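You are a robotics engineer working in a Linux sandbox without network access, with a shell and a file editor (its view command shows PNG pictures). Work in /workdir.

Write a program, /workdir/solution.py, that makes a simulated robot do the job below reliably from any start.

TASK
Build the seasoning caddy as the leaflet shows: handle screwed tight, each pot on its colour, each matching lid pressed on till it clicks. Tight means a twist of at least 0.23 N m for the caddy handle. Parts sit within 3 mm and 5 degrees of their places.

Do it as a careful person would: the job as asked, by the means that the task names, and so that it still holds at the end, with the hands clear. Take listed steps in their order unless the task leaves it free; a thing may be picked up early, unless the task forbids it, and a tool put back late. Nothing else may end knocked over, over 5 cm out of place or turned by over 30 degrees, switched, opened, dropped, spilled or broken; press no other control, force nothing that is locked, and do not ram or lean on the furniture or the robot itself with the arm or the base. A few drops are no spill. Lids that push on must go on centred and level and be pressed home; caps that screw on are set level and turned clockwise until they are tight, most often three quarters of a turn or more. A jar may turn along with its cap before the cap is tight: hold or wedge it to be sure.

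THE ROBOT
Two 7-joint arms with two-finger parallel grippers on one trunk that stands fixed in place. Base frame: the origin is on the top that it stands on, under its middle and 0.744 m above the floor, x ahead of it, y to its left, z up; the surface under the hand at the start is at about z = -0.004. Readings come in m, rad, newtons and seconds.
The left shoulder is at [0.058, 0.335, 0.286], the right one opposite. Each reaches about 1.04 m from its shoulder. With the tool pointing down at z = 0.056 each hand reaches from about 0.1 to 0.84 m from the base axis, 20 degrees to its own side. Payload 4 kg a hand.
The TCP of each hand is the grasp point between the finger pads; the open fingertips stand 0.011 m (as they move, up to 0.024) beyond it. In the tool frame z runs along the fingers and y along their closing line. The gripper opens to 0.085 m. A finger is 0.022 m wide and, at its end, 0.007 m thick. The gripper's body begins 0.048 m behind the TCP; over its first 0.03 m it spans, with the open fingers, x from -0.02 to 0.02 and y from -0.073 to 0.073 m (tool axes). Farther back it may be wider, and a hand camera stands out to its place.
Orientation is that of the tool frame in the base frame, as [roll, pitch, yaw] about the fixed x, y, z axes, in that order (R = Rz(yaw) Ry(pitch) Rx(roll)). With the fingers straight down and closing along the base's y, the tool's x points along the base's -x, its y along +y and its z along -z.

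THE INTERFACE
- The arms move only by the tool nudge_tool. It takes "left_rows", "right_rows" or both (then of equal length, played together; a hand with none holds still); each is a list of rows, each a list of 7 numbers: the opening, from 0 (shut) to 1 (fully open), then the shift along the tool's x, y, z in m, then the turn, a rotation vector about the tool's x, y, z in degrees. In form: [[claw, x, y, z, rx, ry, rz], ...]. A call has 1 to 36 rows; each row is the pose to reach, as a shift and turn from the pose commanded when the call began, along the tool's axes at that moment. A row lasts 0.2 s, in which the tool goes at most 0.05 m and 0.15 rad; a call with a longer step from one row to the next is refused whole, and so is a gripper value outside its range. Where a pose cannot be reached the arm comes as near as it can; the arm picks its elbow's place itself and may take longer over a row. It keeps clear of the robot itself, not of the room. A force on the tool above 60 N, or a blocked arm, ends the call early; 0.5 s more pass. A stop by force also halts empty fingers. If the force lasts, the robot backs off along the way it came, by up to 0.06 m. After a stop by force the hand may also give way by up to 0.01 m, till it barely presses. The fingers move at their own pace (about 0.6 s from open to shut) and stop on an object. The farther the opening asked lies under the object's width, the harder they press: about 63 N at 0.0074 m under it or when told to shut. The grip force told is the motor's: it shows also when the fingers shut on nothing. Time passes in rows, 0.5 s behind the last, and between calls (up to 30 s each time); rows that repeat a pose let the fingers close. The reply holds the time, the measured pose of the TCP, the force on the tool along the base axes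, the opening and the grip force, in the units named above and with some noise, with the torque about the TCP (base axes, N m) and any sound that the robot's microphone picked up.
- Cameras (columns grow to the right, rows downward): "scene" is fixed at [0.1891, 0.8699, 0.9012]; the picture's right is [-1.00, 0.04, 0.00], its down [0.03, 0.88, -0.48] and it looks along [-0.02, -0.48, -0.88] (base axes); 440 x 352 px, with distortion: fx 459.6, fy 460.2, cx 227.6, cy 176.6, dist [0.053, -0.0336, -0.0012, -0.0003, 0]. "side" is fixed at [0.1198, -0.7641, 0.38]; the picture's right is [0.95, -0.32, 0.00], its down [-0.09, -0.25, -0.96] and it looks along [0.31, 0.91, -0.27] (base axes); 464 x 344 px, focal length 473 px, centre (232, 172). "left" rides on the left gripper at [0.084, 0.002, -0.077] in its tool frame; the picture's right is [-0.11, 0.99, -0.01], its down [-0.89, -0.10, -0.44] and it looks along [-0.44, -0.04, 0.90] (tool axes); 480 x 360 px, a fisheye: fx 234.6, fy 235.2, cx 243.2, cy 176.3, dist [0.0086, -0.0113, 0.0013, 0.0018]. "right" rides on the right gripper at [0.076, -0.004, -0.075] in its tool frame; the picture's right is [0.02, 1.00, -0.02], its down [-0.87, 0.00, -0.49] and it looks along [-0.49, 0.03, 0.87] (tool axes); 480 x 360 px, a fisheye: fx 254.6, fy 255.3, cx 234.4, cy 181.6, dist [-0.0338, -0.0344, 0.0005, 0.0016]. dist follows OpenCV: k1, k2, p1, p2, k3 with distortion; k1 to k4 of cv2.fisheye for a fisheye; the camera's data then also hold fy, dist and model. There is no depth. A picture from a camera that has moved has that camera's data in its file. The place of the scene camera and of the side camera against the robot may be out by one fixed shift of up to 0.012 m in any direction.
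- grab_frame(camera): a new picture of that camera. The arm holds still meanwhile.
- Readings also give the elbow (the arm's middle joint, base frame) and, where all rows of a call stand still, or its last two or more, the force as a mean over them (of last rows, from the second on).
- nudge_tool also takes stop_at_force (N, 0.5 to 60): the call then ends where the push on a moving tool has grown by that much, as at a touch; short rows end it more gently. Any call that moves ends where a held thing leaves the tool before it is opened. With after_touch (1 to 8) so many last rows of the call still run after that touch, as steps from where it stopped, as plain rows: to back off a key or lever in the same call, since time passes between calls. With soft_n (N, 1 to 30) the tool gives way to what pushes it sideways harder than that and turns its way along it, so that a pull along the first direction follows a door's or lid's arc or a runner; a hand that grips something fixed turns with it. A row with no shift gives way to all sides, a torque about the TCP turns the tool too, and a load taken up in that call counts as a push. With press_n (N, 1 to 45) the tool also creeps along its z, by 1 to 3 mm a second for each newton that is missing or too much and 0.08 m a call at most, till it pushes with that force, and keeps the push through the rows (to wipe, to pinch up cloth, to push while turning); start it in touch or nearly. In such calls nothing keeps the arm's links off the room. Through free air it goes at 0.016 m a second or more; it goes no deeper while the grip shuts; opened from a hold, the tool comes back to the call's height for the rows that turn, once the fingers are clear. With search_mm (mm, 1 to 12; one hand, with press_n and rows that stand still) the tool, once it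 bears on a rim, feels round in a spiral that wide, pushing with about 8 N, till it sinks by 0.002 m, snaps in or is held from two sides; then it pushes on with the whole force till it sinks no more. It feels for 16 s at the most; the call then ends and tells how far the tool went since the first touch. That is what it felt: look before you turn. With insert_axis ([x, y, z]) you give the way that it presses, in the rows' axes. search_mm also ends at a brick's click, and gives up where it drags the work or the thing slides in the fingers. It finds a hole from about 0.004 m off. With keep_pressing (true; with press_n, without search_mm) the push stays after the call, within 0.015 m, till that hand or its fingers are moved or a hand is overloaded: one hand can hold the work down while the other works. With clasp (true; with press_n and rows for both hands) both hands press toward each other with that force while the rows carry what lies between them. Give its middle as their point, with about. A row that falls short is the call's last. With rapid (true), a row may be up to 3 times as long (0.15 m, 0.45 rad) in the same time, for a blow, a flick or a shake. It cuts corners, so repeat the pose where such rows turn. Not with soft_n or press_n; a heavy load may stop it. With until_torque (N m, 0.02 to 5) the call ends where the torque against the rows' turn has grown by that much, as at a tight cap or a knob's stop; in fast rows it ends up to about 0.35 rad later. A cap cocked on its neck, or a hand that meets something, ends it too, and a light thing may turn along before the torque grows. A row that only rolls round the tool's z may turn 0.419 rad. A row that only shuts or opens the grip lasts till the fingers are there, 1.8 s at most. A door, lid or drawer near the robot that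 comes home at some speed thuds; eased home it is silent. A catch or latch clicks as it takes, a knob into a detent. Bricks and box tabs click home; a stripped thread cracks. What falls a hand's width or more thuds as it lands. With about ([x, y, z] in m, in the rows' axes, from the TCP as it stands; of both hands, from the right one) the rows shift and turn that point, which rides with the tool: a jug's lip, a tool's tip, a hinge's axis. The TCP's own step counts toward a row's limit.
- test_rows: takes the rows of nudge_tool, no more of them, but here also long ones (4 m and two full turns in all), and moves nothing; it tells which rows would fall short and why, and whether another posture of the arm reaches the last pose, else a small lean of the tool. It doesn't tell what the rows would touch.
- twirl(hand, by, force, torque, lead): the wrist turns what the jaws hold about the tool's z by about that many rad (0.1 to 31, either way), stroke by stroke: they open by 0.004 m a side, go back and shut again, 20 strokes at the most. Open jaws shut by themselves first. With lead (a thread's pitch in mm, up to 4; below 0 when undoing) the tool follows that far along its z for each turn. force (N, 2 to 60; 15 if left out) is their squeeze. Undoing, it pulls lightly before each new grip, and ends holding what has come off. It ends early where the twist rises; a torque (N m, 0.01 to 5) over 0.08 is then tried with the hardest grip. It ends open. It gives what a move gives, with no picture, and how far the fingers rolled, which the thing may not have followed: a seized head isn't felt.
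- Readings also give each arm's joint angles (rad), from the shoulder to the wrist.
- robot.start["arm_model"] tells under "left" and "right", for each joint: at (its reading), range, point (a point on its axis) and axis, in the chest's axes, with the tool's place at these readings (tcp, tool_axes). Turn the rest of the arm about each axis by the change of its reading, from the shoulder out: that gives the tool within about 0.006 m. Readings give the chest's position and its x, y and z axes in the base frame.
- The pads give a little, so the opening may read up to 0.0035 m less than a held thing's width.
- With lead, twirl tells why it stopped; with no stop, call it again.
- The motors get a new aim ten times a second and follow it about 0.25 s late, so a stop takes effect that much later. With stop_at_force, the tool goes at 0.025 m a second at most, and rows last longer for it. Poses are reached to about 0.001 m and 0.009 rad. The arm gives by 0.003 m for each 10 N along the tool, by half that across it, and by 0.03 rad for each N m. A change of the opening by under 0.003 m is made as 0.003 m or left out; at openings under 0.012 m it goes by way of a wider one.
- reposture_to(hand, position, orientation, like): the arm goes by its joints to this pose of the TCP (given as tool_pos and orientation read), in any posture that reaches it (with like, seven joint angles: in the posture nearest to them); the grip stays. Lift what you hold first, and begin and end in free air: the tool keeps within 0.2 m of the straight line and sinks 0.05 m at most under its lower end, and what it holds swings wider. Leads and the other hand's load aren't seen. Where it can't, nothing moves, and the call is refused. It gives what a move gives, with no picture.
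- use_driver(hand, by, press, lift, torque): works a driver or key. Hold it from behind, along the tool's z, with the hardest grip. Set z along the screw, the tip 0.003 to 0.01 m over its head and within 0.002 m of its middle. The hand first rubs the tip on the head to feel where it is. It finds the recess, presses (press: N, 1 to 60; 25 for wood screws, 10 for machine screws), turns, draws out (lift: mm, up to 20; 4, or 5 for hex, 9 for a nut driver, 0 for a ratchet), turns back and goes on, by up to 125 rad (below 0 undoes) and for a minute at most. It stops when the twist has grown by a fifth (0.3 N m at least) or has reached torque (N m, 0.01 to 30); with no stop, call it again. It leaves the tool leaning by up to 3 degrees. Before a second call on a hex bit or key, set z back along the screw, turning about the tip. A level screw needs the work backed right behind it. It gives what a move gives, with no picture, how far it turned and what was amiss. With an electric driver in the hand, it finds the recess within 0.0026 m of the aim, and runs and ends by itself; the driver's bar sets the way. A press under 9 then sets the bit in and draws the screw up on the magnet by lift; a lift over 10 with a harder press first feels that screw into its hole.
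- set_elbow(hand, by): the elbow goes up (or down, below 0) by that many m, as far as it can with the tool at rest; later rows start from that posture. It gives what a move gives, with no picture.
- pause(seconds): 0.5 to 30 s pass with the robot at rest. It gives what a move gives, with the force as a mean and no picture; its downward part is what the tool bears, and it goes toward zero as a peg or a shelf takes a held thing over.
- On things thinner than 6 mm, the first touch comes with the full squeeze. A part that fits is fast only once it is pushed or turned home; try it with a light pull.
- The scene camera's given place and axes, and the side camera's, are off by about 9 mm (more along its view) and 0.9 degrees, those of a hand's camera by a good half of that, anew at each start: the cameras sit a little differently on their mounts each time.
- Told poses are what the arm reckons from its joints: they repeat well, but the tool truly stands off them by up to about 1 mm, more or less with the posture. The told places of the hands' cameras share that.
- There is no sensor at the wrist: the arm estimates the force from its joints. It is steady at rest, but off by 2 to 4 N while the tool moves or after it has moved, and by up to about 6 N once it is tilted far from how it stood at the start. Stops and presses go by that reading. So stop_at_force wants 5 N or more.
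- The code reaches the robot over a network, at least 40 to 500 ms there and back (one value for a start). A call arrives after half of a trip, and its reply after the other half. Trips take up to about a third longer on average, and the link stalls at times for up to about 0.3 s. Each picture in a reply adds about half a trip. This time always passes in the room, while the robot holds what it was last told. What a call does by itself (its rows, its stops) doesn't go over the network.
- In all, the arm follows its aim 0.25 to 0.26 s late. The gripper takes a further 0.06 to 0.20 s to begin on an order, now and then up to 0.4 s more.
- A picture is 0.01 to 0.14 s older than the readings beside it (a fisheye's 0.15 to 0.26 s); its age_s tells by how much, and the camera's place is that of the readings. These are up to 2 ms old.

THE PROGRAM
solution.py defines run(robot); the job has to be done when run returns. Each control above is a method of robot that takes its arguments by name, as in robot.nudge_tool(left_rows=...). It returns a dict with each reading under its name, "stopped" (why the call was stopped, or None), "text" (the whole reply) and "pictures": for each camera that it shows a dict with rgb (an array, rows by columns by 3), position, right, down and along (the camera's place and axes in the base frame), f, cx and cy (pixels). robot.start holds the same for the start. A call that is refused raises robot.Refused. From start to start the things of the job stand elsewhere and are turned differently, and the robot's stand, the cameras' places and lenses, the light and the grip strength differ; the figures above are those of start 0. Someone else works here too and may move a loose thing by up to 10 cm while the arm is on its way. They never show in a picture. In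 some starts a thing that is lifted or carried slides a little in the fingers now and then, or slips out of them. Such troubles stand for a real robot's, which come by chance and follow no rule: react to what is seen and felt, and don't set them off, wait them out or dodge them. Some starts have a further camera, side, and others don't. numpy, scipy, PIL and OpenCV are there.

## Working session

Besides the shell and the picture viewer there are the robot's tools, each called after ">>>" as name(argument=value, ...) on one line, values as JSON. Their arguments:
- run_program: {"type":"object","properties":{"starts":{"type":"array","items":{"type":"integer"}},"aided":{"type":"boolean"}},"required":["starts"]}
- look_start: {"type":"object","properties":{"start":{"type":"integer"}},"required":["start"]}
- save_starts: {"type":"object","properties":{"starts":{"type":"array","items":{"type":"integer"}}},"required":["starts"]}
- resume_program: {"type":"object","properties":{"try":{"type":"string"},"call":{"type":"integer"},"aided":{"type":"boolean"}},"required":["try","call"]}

Start 0 reads:
time_s: 0.0
left_tool_pos: [0.4367, 0.5909, 0.2674]
left_orientation: [-3.14, 0.002, -3.136]
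left_contact_force: [0.0, 0.0, 0.0]
left_ft_torque: [0.0, 0.0, 0.0]
left_gripper_width: 0.0853
left_grasp_force: 0.1
left_joint angles: [-0.344, 0.398, 0.389, 1.51, -0.157, 1.264, -2.393]
left_elbow: [0.2141, 0.3909, 0.6732]
right_tool_pos: [0.3733, 0.0493, 0.2554]
right_orientation: [-3.142, 0.0, 3.14]
right_contact_force: [0.0, 0.0, 0.0]
right_ft_torque: [0.0, 0.0, 0.0]
right_gripper_width: 0.0853
right_grasp_force: 0.0
right_joint angles: [0.864, 0.475, -0.019, 1.403, 0.009, 1.264, 2.255]
right_elbow: [0.1891, -0.1872, 0.6601]
chest position: [-0.0002, -0.0, 0.2858]
chest axes: [[1.0, 0.0003, 0.0], [-0.0003, 1.0, 0.0], [0.0, 0.0, 1.0]]
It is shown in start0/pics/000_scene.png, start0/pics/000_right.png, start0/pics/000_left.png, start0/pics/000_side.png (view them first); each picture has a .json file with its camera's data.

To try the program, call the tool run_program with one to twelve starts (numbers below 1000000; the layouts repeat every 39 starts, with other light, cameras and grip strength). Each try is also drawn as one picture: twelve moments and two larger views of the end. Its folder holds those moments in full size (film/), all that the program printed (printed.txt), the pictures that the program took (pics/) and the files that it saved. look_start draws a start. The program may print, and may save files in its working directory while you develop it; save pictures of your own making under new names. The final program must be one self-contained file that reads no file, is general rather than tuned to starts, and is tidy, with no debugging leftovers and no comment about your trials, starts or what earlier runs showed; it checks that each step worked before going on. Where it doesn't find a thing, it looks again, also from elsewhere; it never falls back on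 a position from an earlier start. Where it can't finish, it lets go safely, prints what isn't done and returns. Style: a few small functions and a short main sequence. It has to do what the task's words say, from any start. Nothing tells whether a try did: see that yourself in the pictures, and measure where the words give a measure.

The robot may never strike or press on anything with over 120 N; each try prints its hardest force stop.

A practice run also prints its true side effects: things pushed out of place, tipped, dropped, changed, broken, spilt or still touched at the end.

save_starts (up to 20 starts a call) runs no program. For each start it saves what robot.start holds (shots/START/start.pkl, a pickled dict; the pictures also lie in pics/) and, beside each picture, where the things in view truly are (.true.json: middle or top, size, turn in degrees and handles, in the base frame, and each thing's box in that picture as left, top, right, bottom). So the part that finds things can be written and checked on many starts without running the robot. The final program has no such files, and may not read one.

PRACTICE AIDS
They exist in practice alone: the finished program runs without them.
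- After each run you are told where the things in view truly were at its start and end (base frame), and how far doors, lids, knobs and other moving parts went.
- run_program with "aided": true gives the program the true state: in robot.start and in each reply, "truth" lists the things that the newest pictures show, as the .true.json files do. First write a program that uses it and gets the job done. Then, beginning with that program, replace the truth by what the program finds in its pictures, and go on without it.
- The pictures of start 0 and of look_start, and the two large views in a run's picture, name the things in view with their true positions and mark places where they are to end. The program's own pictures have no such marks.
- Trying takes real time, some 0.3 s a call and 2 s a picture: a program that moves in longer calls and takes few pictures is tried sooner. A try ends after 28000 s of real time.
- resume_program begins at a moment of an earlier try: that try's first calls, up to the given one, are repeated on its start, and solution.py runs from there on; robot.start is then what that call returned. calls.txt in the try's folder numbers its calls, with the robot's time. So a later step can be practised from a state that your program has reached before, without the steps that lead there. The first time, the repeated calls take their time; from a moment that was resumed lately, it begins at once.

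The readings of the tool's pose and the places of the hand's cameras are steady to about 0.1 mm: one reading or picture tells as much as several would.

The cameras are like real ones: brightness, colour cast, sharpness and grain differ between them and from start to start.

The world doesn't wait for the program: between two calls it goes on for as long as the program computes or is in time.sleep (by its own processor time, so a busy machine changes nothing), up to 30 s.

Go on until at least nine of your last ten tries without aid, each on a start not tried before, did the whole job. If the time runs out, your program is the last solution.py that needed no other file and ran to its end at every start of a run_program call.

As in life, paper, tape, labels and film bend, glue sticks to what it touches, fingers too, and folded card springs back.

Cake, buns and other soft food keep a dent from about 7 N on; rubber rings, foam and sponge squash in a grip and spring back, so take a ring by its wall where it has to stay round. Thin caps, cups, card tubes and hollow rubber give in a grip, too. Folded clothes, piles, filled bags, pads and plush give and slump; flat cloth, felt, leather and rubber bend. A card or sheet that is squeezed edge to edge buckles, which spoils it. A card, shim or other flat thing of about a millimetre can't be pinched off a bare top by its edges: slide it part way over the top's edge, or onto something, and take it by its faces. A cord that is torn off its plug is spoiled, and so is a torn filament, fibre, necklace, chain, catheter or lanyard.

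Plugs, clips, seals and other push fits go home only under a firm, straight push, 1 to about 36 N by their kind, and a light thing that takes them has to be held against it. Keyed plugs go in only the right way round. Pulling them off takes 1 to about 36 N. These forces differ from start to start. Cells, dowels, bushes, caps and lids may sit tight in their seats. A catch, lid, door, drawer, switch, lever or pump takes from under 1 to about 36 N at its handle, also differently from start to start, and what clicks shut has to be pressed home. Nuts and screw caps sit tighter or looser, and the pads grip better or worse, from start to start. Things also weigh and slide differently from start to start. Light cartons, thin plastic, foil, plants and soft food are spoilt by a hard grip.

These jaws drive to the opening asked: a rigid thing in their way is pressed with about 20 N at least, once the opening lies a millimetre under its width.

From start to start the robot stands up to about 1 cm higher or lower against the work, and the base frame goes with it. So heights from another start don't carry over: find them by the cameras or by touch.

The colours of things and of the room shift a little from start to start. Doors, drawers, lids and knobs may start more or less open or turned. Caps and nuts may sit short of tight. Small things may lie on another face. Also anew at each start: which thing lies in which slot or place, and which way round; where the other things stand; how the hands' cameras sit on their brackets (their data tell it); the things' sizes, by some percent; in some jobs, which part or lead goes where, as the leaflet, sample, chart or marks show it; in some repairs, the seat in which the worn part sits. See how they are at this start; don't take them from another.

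```bash
cd /workdir; ls -laR . | head -50; cat start0/pics/*.json; nproc; python3 -c "import cv2,scipy,numpy;print(cv2.__version__,scipy.__version__,numpy.__version__)"
```

```text
.:
total 16
drwxr-xr-x  4 agent agent 4096 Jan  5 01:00 .
drwxr-xr-x 22 root  root  4096 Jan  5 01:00 ..
drwxr-xr-x  2 agent agent 4096 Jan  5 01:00 pics
drwxr-xr-x  3 agent agent 4096 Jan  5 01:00 start0

./pics:
total 8
drwxr-xr-x 2 agent agent 4096 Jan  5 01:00 .
drwxr-xr-x 4 agent agent 4096 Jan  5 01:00 ..

./start0:
total 12
drwxr-xr-x 3 agent agent 4096 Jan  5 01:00 .
drwxr-xr-x 4 agent agent 4096 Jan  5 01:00 ..
drwxr-xr-x 2 agent agent 4096 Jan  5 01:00 pics

./start0/pics:
total 1064
drwxr-xr-x 2 agent agent   4096 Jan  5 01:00 .
drwxr-xr-x 3 agent agent   4096 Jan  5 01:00 ..
-rw-r--r-- 1 agent agent    275 Jan  1  1970 000_left.json
-rw-r--r-- 1 agent agent 230013 Jan  1  1970 000_left.png
-rw-r--r-- 1 agent agent    271 Jan  1  1970 000_right.json
-rw-r--r-- 1 agent agent 293355 Jan  1  1970 000_right.png
-rw-r--r-- 1 agent agent    276 Jan  1  1970 000_scene.json
-rw-r--r-- 1 agent agent 256373 Jan  1  1970 000_scene.png
-rw-r--r-- 1 agent agent    197 Jan  1  1970 000_side.json
-rw-r--r-- 1 agent agent 276488 Jan  1  1970 000_side.png
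{"position": [0.3541, 0.5928, 0.3443], "right": [0.1065, 0.9943, 0.0052], "down": [0.8899, -0.0978, 0.4455], "along": [0.4435, -0.0428, -0.8952], "f": 234.6, "cx": 243.2, "cy": 176.3, "fy": 235.2, "dist": [0.0086, -0.0113, 0.0013, 0.0018], "model": "fisheye", "age_s": 0.215}{"position": [0.2985, 0.0465, 0.33], "right": [-0.017, 0.9996, 0.0222], "down": [0.8704, 0.0039, 0.4924], "along": [0.492, 0.0276, -0.8701], "f": 254.6, "cx": 234.4, "cy": 181.6, "fy": 255.3, "dist": [-0.0338, -0.0344, 0.0005, 0.0016], "model": "fisheye", "age_s": 0.232}{"position": [0.1891, 0.8699, 0.9012], "right": [-0.9993, 0.0387, 0.0], "down": [0.034, 0.8782, -0.4772], "along": [-0.0185, -0.4768, -0.8788], "f": 459.6, "cx": 227.6, "cy": 176.6, "fy": 460.2, "dist": [0.053, -0.0336, -0.0012, -0.0003, 0], "model": "radial", "age_s": 0.032}{"position": [0.1198, -0.7641, 0.38], "right": [0.9478, -0.3188, 0.0], "down": [-0.0852, -0.2534, -0.9636], "along": [0.3072, 0.9133, -0.2673], "f": 472.6, "cx": 232.0, "cy": 172.0, "age_s": 0.022}2
4.12.0 1.16.1 2.3.5
```

View /workdir/start0/pics/000_scene.png

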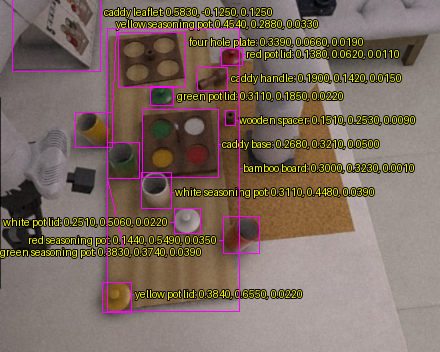

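View /workdir/start0/pics/000_right.png

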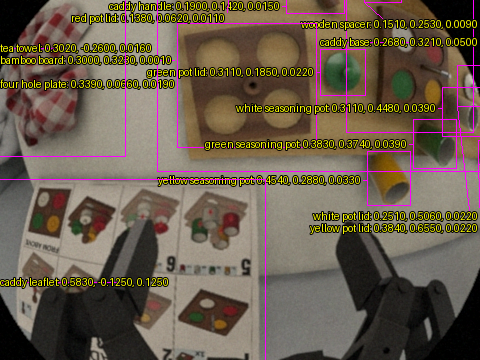

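View /workdir/start0/pics/000_left.png

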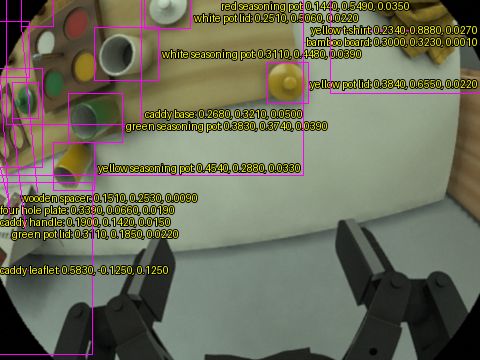

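View /workdir/start0/pics/000_side.png

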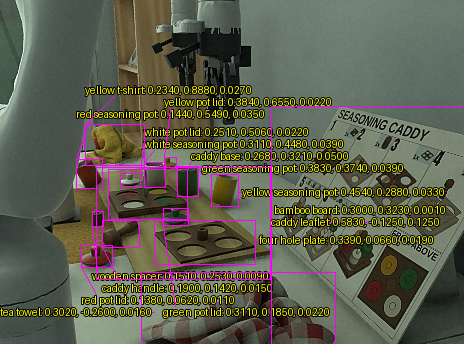

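>>> save_starts(starts=[0,1,2,3,4,5,6,7,8,9,10,11,12,13,14,15,16,17,18,19])

```text
shots/0: start.pkl, pics/000_scene.true.json, pics/000_right.true.json, pics/000_left.true.json, pics/000_side.true.json
shots/1: start.pkl, pics/000_scene.true.json, pics/000_right.true.json, pics/000_left.true.json, pics/000_side.true.json
shots/2: start.pkl, pics/000_scene.true.json, pics/000_right.true.json, pics/000_left.true.json, pics/000_side.true.json
shots/3: start.pkl, pics/000_scene.true.json, pics/000_right.true.json, pics/000_left.true.json, pics/000_side.true.json
shots/4: start.pkl, pics/000_scene.true.json, pics/000_right.true.json, pics/000_left.true.json, pics/000_side.true.json
shots/5: start.pkl, pics/000_scene.true.json, pics/000_right.true.json, pics/000_left.true.json, pics/000_side.true.json
shots/6: start.pkl, pics/000_scene.true.json, pics/000_right.true.json, pics/000_left.true.json, pics/000_side.true.json
shots/7: start.pkl, pics/000_scene.true.json, pics/000_right.true.json, pics/000_left.true.json, pics/000_side.true.json
shots/8: start.pkl, pics/000_scene.true.json, pics/000_right.true.json, pics/000_left.true.json, pics/000_side.true.json
shots/9: start.pkl, pics/000_scene.true.json, pics/000_right.true.json, pics/000_left.true.json, pics/000_side.true.json
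shots/10: start.pkl, pics/000_scene.true.json, pics/000_right.true.json, pics/000_left.true.json, pics/000_side.true.json
shots/11: start.pkl, pics/000_scene.true.json, pics/000_right.true.json, pics/000_left.true.json, pics/000_side.true.json
shots/12: start.pkl, pics/000_scene.true.json, pics/000_right.true.json, pics/000_left.true.json, pics/000_side.true.json
shots/13: start.pkl, pics/000_scene.true.json, pics/000_right.true.json, pics/000_left.true.json, pics/000_side.true.json
shots/14: start.pkl, pics/000_scene.true.json, pics/000_right.true.json, pics/000_left.true.json, pics/000_side.true.json
shots/15: start.pkl, pics/000_scene.true.json, pics/000_right.true.json, pics/000_left.true.json, pics/000_side.true.json
shots/16: start.pkl, pics/000_scene.true.json, pics/000_right.true.json, pics/000_left.true.json, pics/000_side.true.json
shots/17: start.pkl, pics/000_scene.true.json, pics/000_right.true.json, pics/000_left.true.json, pics/000_side.true.json
shots/18: start.pkl, pics/000_scene.true.json, pics/000_right.true.json, pics/000_left.true.json, pics/000_side.true.json
shots/19: start.pkl, pics/000_scene.true.json, pics/000_right.true.json, pics/000_left.true.json, pics/000_side.true.json
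```

```bash
cd /workdir; ls -R shots/0; cat shots/0/pics/*scene.true.json; python3 -c "
import pickle
d=pickle.load(open('shots/0/start.pkl','rb'))
for k,v in d.items():
    if k!='pictures': print(k,v)
for k,v in d['pictures'].items(): print(k,{a:(b if a!='rgb' else b.shape) for a,b in v.items()})
"
```

```text
shots/0:
pics
start.pkl

shots/0/pics:
000_left.json
000_left.png
000_left.true.json
000_right.json
000_right.png
000_right.true.json
000_scene.json
000_scene.png
000_scene.true.json
000_side.json
000_side.png
000_side.true.json
{"time_s": 0.0, "things": [{"name": "caddy base", "centre": [0.268, 0.321, 0.05], "size": [0.157, 0.157, 0.088], "yaw": -86.0, "tilt": 0, "foot_top_z": [0.007, 0.094], "box": [142, 109, 218, 177]}, {"name": "wooden spacer", "centre": [0.151, 0.253, 0.009], "size": [0.022, 0.022, 0.027], "yaw": -83.0, "tilt": 0, "foot_top_z": [-0.004, 0.023], "box": [225, 110, 235, 125]}, {"name": "four hole plate", "centre": [0.339, 0.066, 0.019], "size": [0.149, 0.149, 0.025], "yaw": 99.0, "tilt": 0, "foot_top_z": [0.007, 0.032], "box": [118, 32, 185, 87]}, {"name": "red seasoning pot", "centre": [0.144, 0.549, 0.035], "size": [0.052, 0.052, 0.065], "yaw": 65.0, "tilt": 23, "foot_top_z": [-0.009, 0.079], "box": [223, 216, 259, 253]}, {"name": "white seasoning pot", "centre": [0.311, 0.448, 0.039], "size": [0.052, 0.052, 0.065], "yaw": -71.0, "tilt": 0, "foot_top_z": [0.007, 0.071], "box": [141, 172, 171, 208]}, {"name": "green seasoning pot", "centre": [0.383, 0.374, 0.039], "size": [0.052, 0.052, 0.065], "yaw": 28.0, "tilt": 0, "foot_top_z": [0.007, 0.071], "box": [107, 142, 139, 178]}, {"name": "yellow seasoning pot", "centre": [0.454, 0.288, 0.033], "size": [0.052, 0.052, 0.065], "yaw": 167.0, "tilt": 15, "foot_top_z": [-0.006, 0.073], "box": [75, 112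, 112, 147]}, {"name": "caddy handle", "centre": [0.19, 0.142, 0.015], "size": [0.033, 0.033, 0.077], "yaw": 138.0, "tilt": 96, "foot_top_z": [-0.012, 0.042], "box": [197, 67, 227, 90]}, {"name": "red pot lid", "centre": [0.138, 0.062, 0.011], "size": [0.054, 0.054, 0.03], "yaw": -79.0, "tilt": 0, "foot_top_z": [-0.004, 0.026], "box": [221, 48, 242, 65]}, {"name": "white pot lid", "centre": [0.251, 0.506, 0.022], "size": [0.054, 0.054, 0.03], "yaw": -113.0, "tilt": 0, "foot_top_z": [0.007, 0.037], "box": [174, 208, 200, 233]}, {"name": "green pot lid", "centre": [0.311, 0.185, 0.022], "size": [0.054, 0.054, 0.03], "yaw": 15.0, "tilt": 0, "foot_top_z": [0.007, 0.037], "box": [150, 86, 173, 105]}, {"name": "yellow pot lid", "centre": [0.384, 0.655, 0.022], "size": [0.054, 0.054, 0.03], "yaw": -168.0, "tilt": 0, "foot_top_z": [0.007, 0.037], "box": [102, 282, 131, 312]}, {"name": "caddy leaflet", "centre": [0.583, -0.125, 0.125], "size": [0.411, 0.188, 0.26], "yaw": -90.0, "tilt": 0, "foot_top_z": [-0.004, 0.255], "box": [12, -6, 100, 71]}, {"name": "bamboo board", "centre": [0.3, 0.323, 0.001], "size": [0.695, 0.25, 0.011], "yaw": -86.0, "tilt": 0, "foot_top_z": [-0.004, 0.006], "box": [107, 28, 239, 311]}, {"name": "tea towel", "centre": [0.302, -0.26, 0.016], "corners": [[0.412, -0.305, 0.016], [0.391, -0.198, -0.004], [0.191, -0.199, 0.006], [0.195, -0.332, 0.01]], "top_z": 0.07, "own_corners": [[0.331, -0.175, 0.006], [0.414, -0.298, 0.003], [0.282, -0.289, 0.044], [0.235, -0.159, -0.004]], "lies_open": 0.27}, {"name": "yellow t-shirt", "centre": [0.234, 0.888, 0.027], "corners": [[0.19, 0.784, -0.001], [0.348, 0.943, 0.004], [0.272, 0.989, -0.003], [0.139, 0.811, -0.001]], "top_z": 0.107, "own_corners": [[0.244, 0.809, -0.003], [0.23, 0.881, -0.003], [0.329, 0.944, -0.003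], [0.161, 0.828, -0.003]], "lies_open": 0.21, "neck": [0.251, 0.973, 0.001]}]}stopped None
text time_s: 0.0
left_tool_pos: [0.4367, 0.5909, 0.2674]
left_orientation: [-3.14, 0.002, -3.136]
left_contact_force: [0.0, 0.0, 0.0]
left_ft_torque: [0.0, 0.0, 0.0]
left_gripper_width: 0.0853
left_grasp_force: 0.1
left_joint angles: [-0.344, 0.398, 0.389, 1.51, -0.157, 1.264, -2.393]
left_elbow: [0.2141, 0.3909, 0.6732]
right_tool_pos: [0.3733, 0.0493, 0.2554]
right_orientation: [-3.142, 0.0, 3.14]
right_contact_force: [0.0, 0.0, 0.0]
right_ft_torque: [0.0, 0.0, 0.0]
right_gripper_width: 0.0853
right_grasp_force: 0.0
right_joint angles: [0.864, 0.475, -0.019, 1.403, 0.009, 1.264, 2.255]
right_elbow: [0.1891, -0.1872, 0.6601]
chest position: [-0.0002, -0.0, 0.2858]
chest axes: [[1.0, 0.0003, 0.0], [-0.0003, 1.0, 0.0], [0.0, 0.0, 1.0]]
time_s 0.0
left_tool_pos [0.4367, 0.5909, 0.2674]
left_orientation [-3.14, 0.002, -3.136]
left_contact_force [0.0, 0.0, 0.0]
left_ft_torque [0.0, 0.0, 0.0]
left_gripper_width 0.0853
left_grasp_force 0.1
left_joint angles [-0.344, 0.398, 0.389, 1.51, -0.157, 1.264, -2.393]
left_elbow [0.2141, 0.3909, 0.6732]
right_tool_pos [0.3733, 0.0493, 0.2554]
right_orientation [-3.142, 0.0, 3.14]
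right_contact_force [0.0, 0.0, 0.0]
right_ft_torque [0.0, 0.0, 0.0]
right_gripper_width 0.0853
right_grasp_force 0.0
right_joint angles [0.864, 0.475, -0.019, 1.403, 0.009, 1.264, 2.255]
right_elbow [0.1891, -0.1872, 0.6601]
chest position [-0.0002, -0.0, 0.2858]
chest axes [[1.0, 0.0003, 0.0], [-0.0003, 1.0, 0.0], [0.0, 0.0, 1.0]]
arm_model {'left': {'at': [-0.34383, 0.39794, 0.39008, 1.51058, -0.15656, 1.26362, -2.39197], 'range': [[-3.05433, 3.05433], [-2.19911, 2.19911], [-3.05433, 3.05433], [0.03491, 2.53073], [-3.05433, 3.05433], [-2.04204, 2.04204], [-3.05433, 3.05433]], 'point': [[0.06, 0.33, -0.1283], [0.0582, 0.3351, 0.0], [0.1328, 0.3685, 0.194], [0.2136, 0.3912, 0.387], [0.3627, 0.5223, 0.323], [0.4364, 0.5913, 0.291], [0.4367, 0.591, 0.1236]], 'axis': [[0.0, 0.0, -1.0], [-0.337, 0.9415, 0.0], [0.3649, 0.1306, 0.9219], [-0.6417, 0.7527, 0.1473], [0.6953, 0.652, -0.3023], [-0.6843, 0.7292, -0.0014], [0.001, -0.0009, -1.0]], 'slides': [False, False, False, False, False, False, False], 'tcp': [0.4369, 0.5908, -0.0185], 'tool_axes': [[-1.0, -0.0041, -0.001], [-0.0041, 1.0, -0.0009], [0.001, -0.0009, -1.0]]}, 'right': {'at': [0.86464, 0.47508, -0.01972, 1.40342, 0.00925, 1.26309, 2.25444], 'range': [[-3.05433, 3.05433], [-2.19911, 2.19911], [-3.05433, 3.05433], [0.03491, 2.53073], [-3.05433, 3.05433], [-2.04204, 2.04204], [-3.05433, 3.05433]], 'point': [[0.06, -0.33, -0.1283], [0.0641, -0.3335, 0.0], [0.1314, -0.2644, 0.1871], [0.1889, -0.1871, 0.3742], [0.3098, -0.0293, 0.3112], [0.3736, 0.0489, 0.2791], [0.3734, 0.0491, 0.1117]], 'axis': [[0.0, 0.0, 1.0], [-0.7609, 0.6489, 0.0], [-0.2968, -0.3481, -0.8892], [-0.7721, 0.6354, 0.009], [-0.6035, -0.7377, 0.3028], [-0.774, 0.6333, 0.0002], [0.0002, -0.0001, 1.0]], 'slides': [False, False, False, False, False, False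, False], 'tcp': [0.3734, 0.0491, -0.0304], 'tool_axes': [[-1.0, 0.002, 0.0002], [0.002, 1.0, 0.0001], [-0.0002, 0.0001, -1.0]]}}
scene {'position': array([0.1891, 0.8699, 0.9012]), 'right': array([-0.9993,  0.0387,  0.    ]), 'down': array([ 0.034 ,  0.8782, -0.4772]), 'along': array([-0.0185, -0.4768, -0.8788]), 'f': 459.6, 'cx': 227.6, 'cy': 176.6, 'fy': 460.2, 'dist': array([ 0.053 , -0.0336, -0.0012, -0.0003,  0.    ]), 'model': 'radial', 'age_s': 0.032, 'rgb': (352, 440, 3)}
right {'position': array([0.2985, 0.0465, 0.33  ]), 'right': array([-0.017 ,  0.9996,  0.0222]), 'down': array([0.8704, 0.0039, 0.4924]), 'along': array([ 0.492 ,  0.0276, -0.8701]), 'f': 254.6, 'cx': 234.4, 'cy': 181.6, 'fy': 255.3, 'dist': array([-0.0338, -0.0344,  0.0005,  0.0016]), 'model': 'fisheye', 'age_s': 0.232, 'rgb': (360, 480, 3)}
left {'position': array([0.3541, 0.5928, 0.3443]), 'right': array([0.1065, 0.9943, 0.0052]), 'down': array([ 0.8899, -0.0978,  0.4455]), 'along': array([ 0.4435, -0.0428, -0.8952]), 'f': 234.6, 'cx': 243.2, 'cy': 176.3, 'fy': 235.2, 'dist': array([ 0.0086, -0.0113,  0.0013,  0.0018]), 'model': 'fisheye', 'age_s': 0.215, 'rgb': (360, 480, 3)}
side {'position': array([ 0.1198, -0.7641,  0.38  ]), 'right': array([ 0.9478, -0.3188,  0.    ]), 'down': array([-0.0852, -0.2534, -0.9636]), 'along': array([ 0.3072,  0.9133, -0.2673]), 'f': 472.6, 'cx': 232.0, 'cy': 172.0, 'age_s': 0.022, 'rgb': (344, 464, 3)}
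```

>>> save_starts(starts=[20,21,22,23,24,25,26,27,28,29,30,31,32,33,34,35,36,37,38])

```text
shots/20: start.pkl, pics/000_scene.true.json, pics/000_right.true.json, pics/000_left.true.json, pics/000_side.true.json
shots/21: start.pkl, pics/000_scene.true.json, pics/000_right.true.json, pics/000_left.true.json, pics/000_side.true.json
shots/22: start.pkl, pics/000_scene.true.json, pics/000_right.true.json, pics/000_left.true.json, pics/000_side.true.json
shots/23: start.pkl, pics/000_scene.true.json, pics/000_right.true.json, pics/000_left.true.json, pics/000_side.true.json
shots/24: start.pkl, pics/000_scene.true.json, pics/000_right.true.json, pics/000_left.true.json, pics/000_side.true.json
shots/25: start.pkl, pics/000_scene.true.json, pics/000_right.true.json, pics/000_left.true.json, pics/000_side.true.json
shots/26: start.pkl, pics/000_scene.true.json, pics/000_right.true.json, pics/000_left.true.json, pics/000_side.true.json
shots/27: start.pkl, pics/000_scene.true.json, pics/000_right.true.json, pics/000_left.true.json, pics/000_side.true.json
shots/28: start.pkl, pics/000_scene.true.json, pics/000_right.true.json, pics/000_left.true.json, pics/000_side.true.json
shots/29: start.pkl, pics/000_scene.true.json, pics/000_right.true.json, pics/000_left.true.json, pics/000_side.true.json
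shots/30: start.pkl, pics/000_scene.true.json, pics/000_right.true.json, pics/000_left.true.json, pics/000_side.true.json
shots/31: start.pkl, pics/000_scene.true.json, pics/000_right.true.json, pics/000_left.true.json, pics/000_side.true.json
shots/32: start.pkl, pics/000_scene.true.json, pics/000_right.true.json, pics/000_left.true.json, pics/000_side.true.json
shots/33: start.pkl, pics/000_scene.true.json, pics/000_right.true.json, pics/000_left.true.json, pics/000_side.true.json
shots/34: start.pkl, pics/000_scene.true.json, pics/000_right.true.json, pics/000_left.true.json, pics/000_side.true.json
shots/35: start.pkl, pics/000_scene.true.json, pics/000_right.true.json, pics/000_left.true.json, pics/000_side.true.json
shots/36: start.pkl, pics/000_scene.true.json, pics/000_right.true.json, pics/000_left.true.json, pics/000_side.true.json
shots/37: start.pkl, pics/000_scene.true.json, pics/000_right.true.json, pics/000_left.true.json, pics/000_side.true.json
shots/38: start.pkl, pics/000_scene.true.json, pics/000_right.true.json, pics/000_left.true.json, pics/000_side.true.json
```

```bash
cd /workdir; mkdir -p v; cat > mont.py <<'E'
import sys,cv2,numpy as np
def mont(files,out,cols=4,scale=1.0):
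    ims=[cv2.imread(f) if isinstance(f,str) else f for f in files]
    ims=[i if i is not None else np.zeros((10,10,3),np.uint8) for i in ims]
    ims=[cv2.resize(i,None,fx=scale,fy=scale,interpolation=cv2.INTER_CUBIC if scale>1 else cv2.INTER_AREA) for i in ims]
    h=max(i.shape[0] for i in ims);w=max(i.shape[1] for i in ims)
    rows=(len(ims)+cols-1)//cols
    M=np.zeros((rows*h,cols*w,3),np.uint8)
    for k,i in enumerate(ims):
        if isinstance(files[k],str): cv2.putText(i,files[k][-28:],(2,12),0,0.4,(0,255,255),1)
        M[k//cols*h:k//cols*h+i.shape[0],k%cols*w:k%cols*w+i.shape[1]]=i
    cv2.imwrite(out,M)
if __name__=='__main__':
    mont(sys.argv[4:],sys.argv[1],int(sys.argv[2]),float(sys.argv[3]))
E
python3 mont.py v/a.png 4 1 shots/{0..11}/pics/000_scene.png; python3 mont.py v/b.png 2 2 shots/0/pics/*.png
```

```text
(no output)
```

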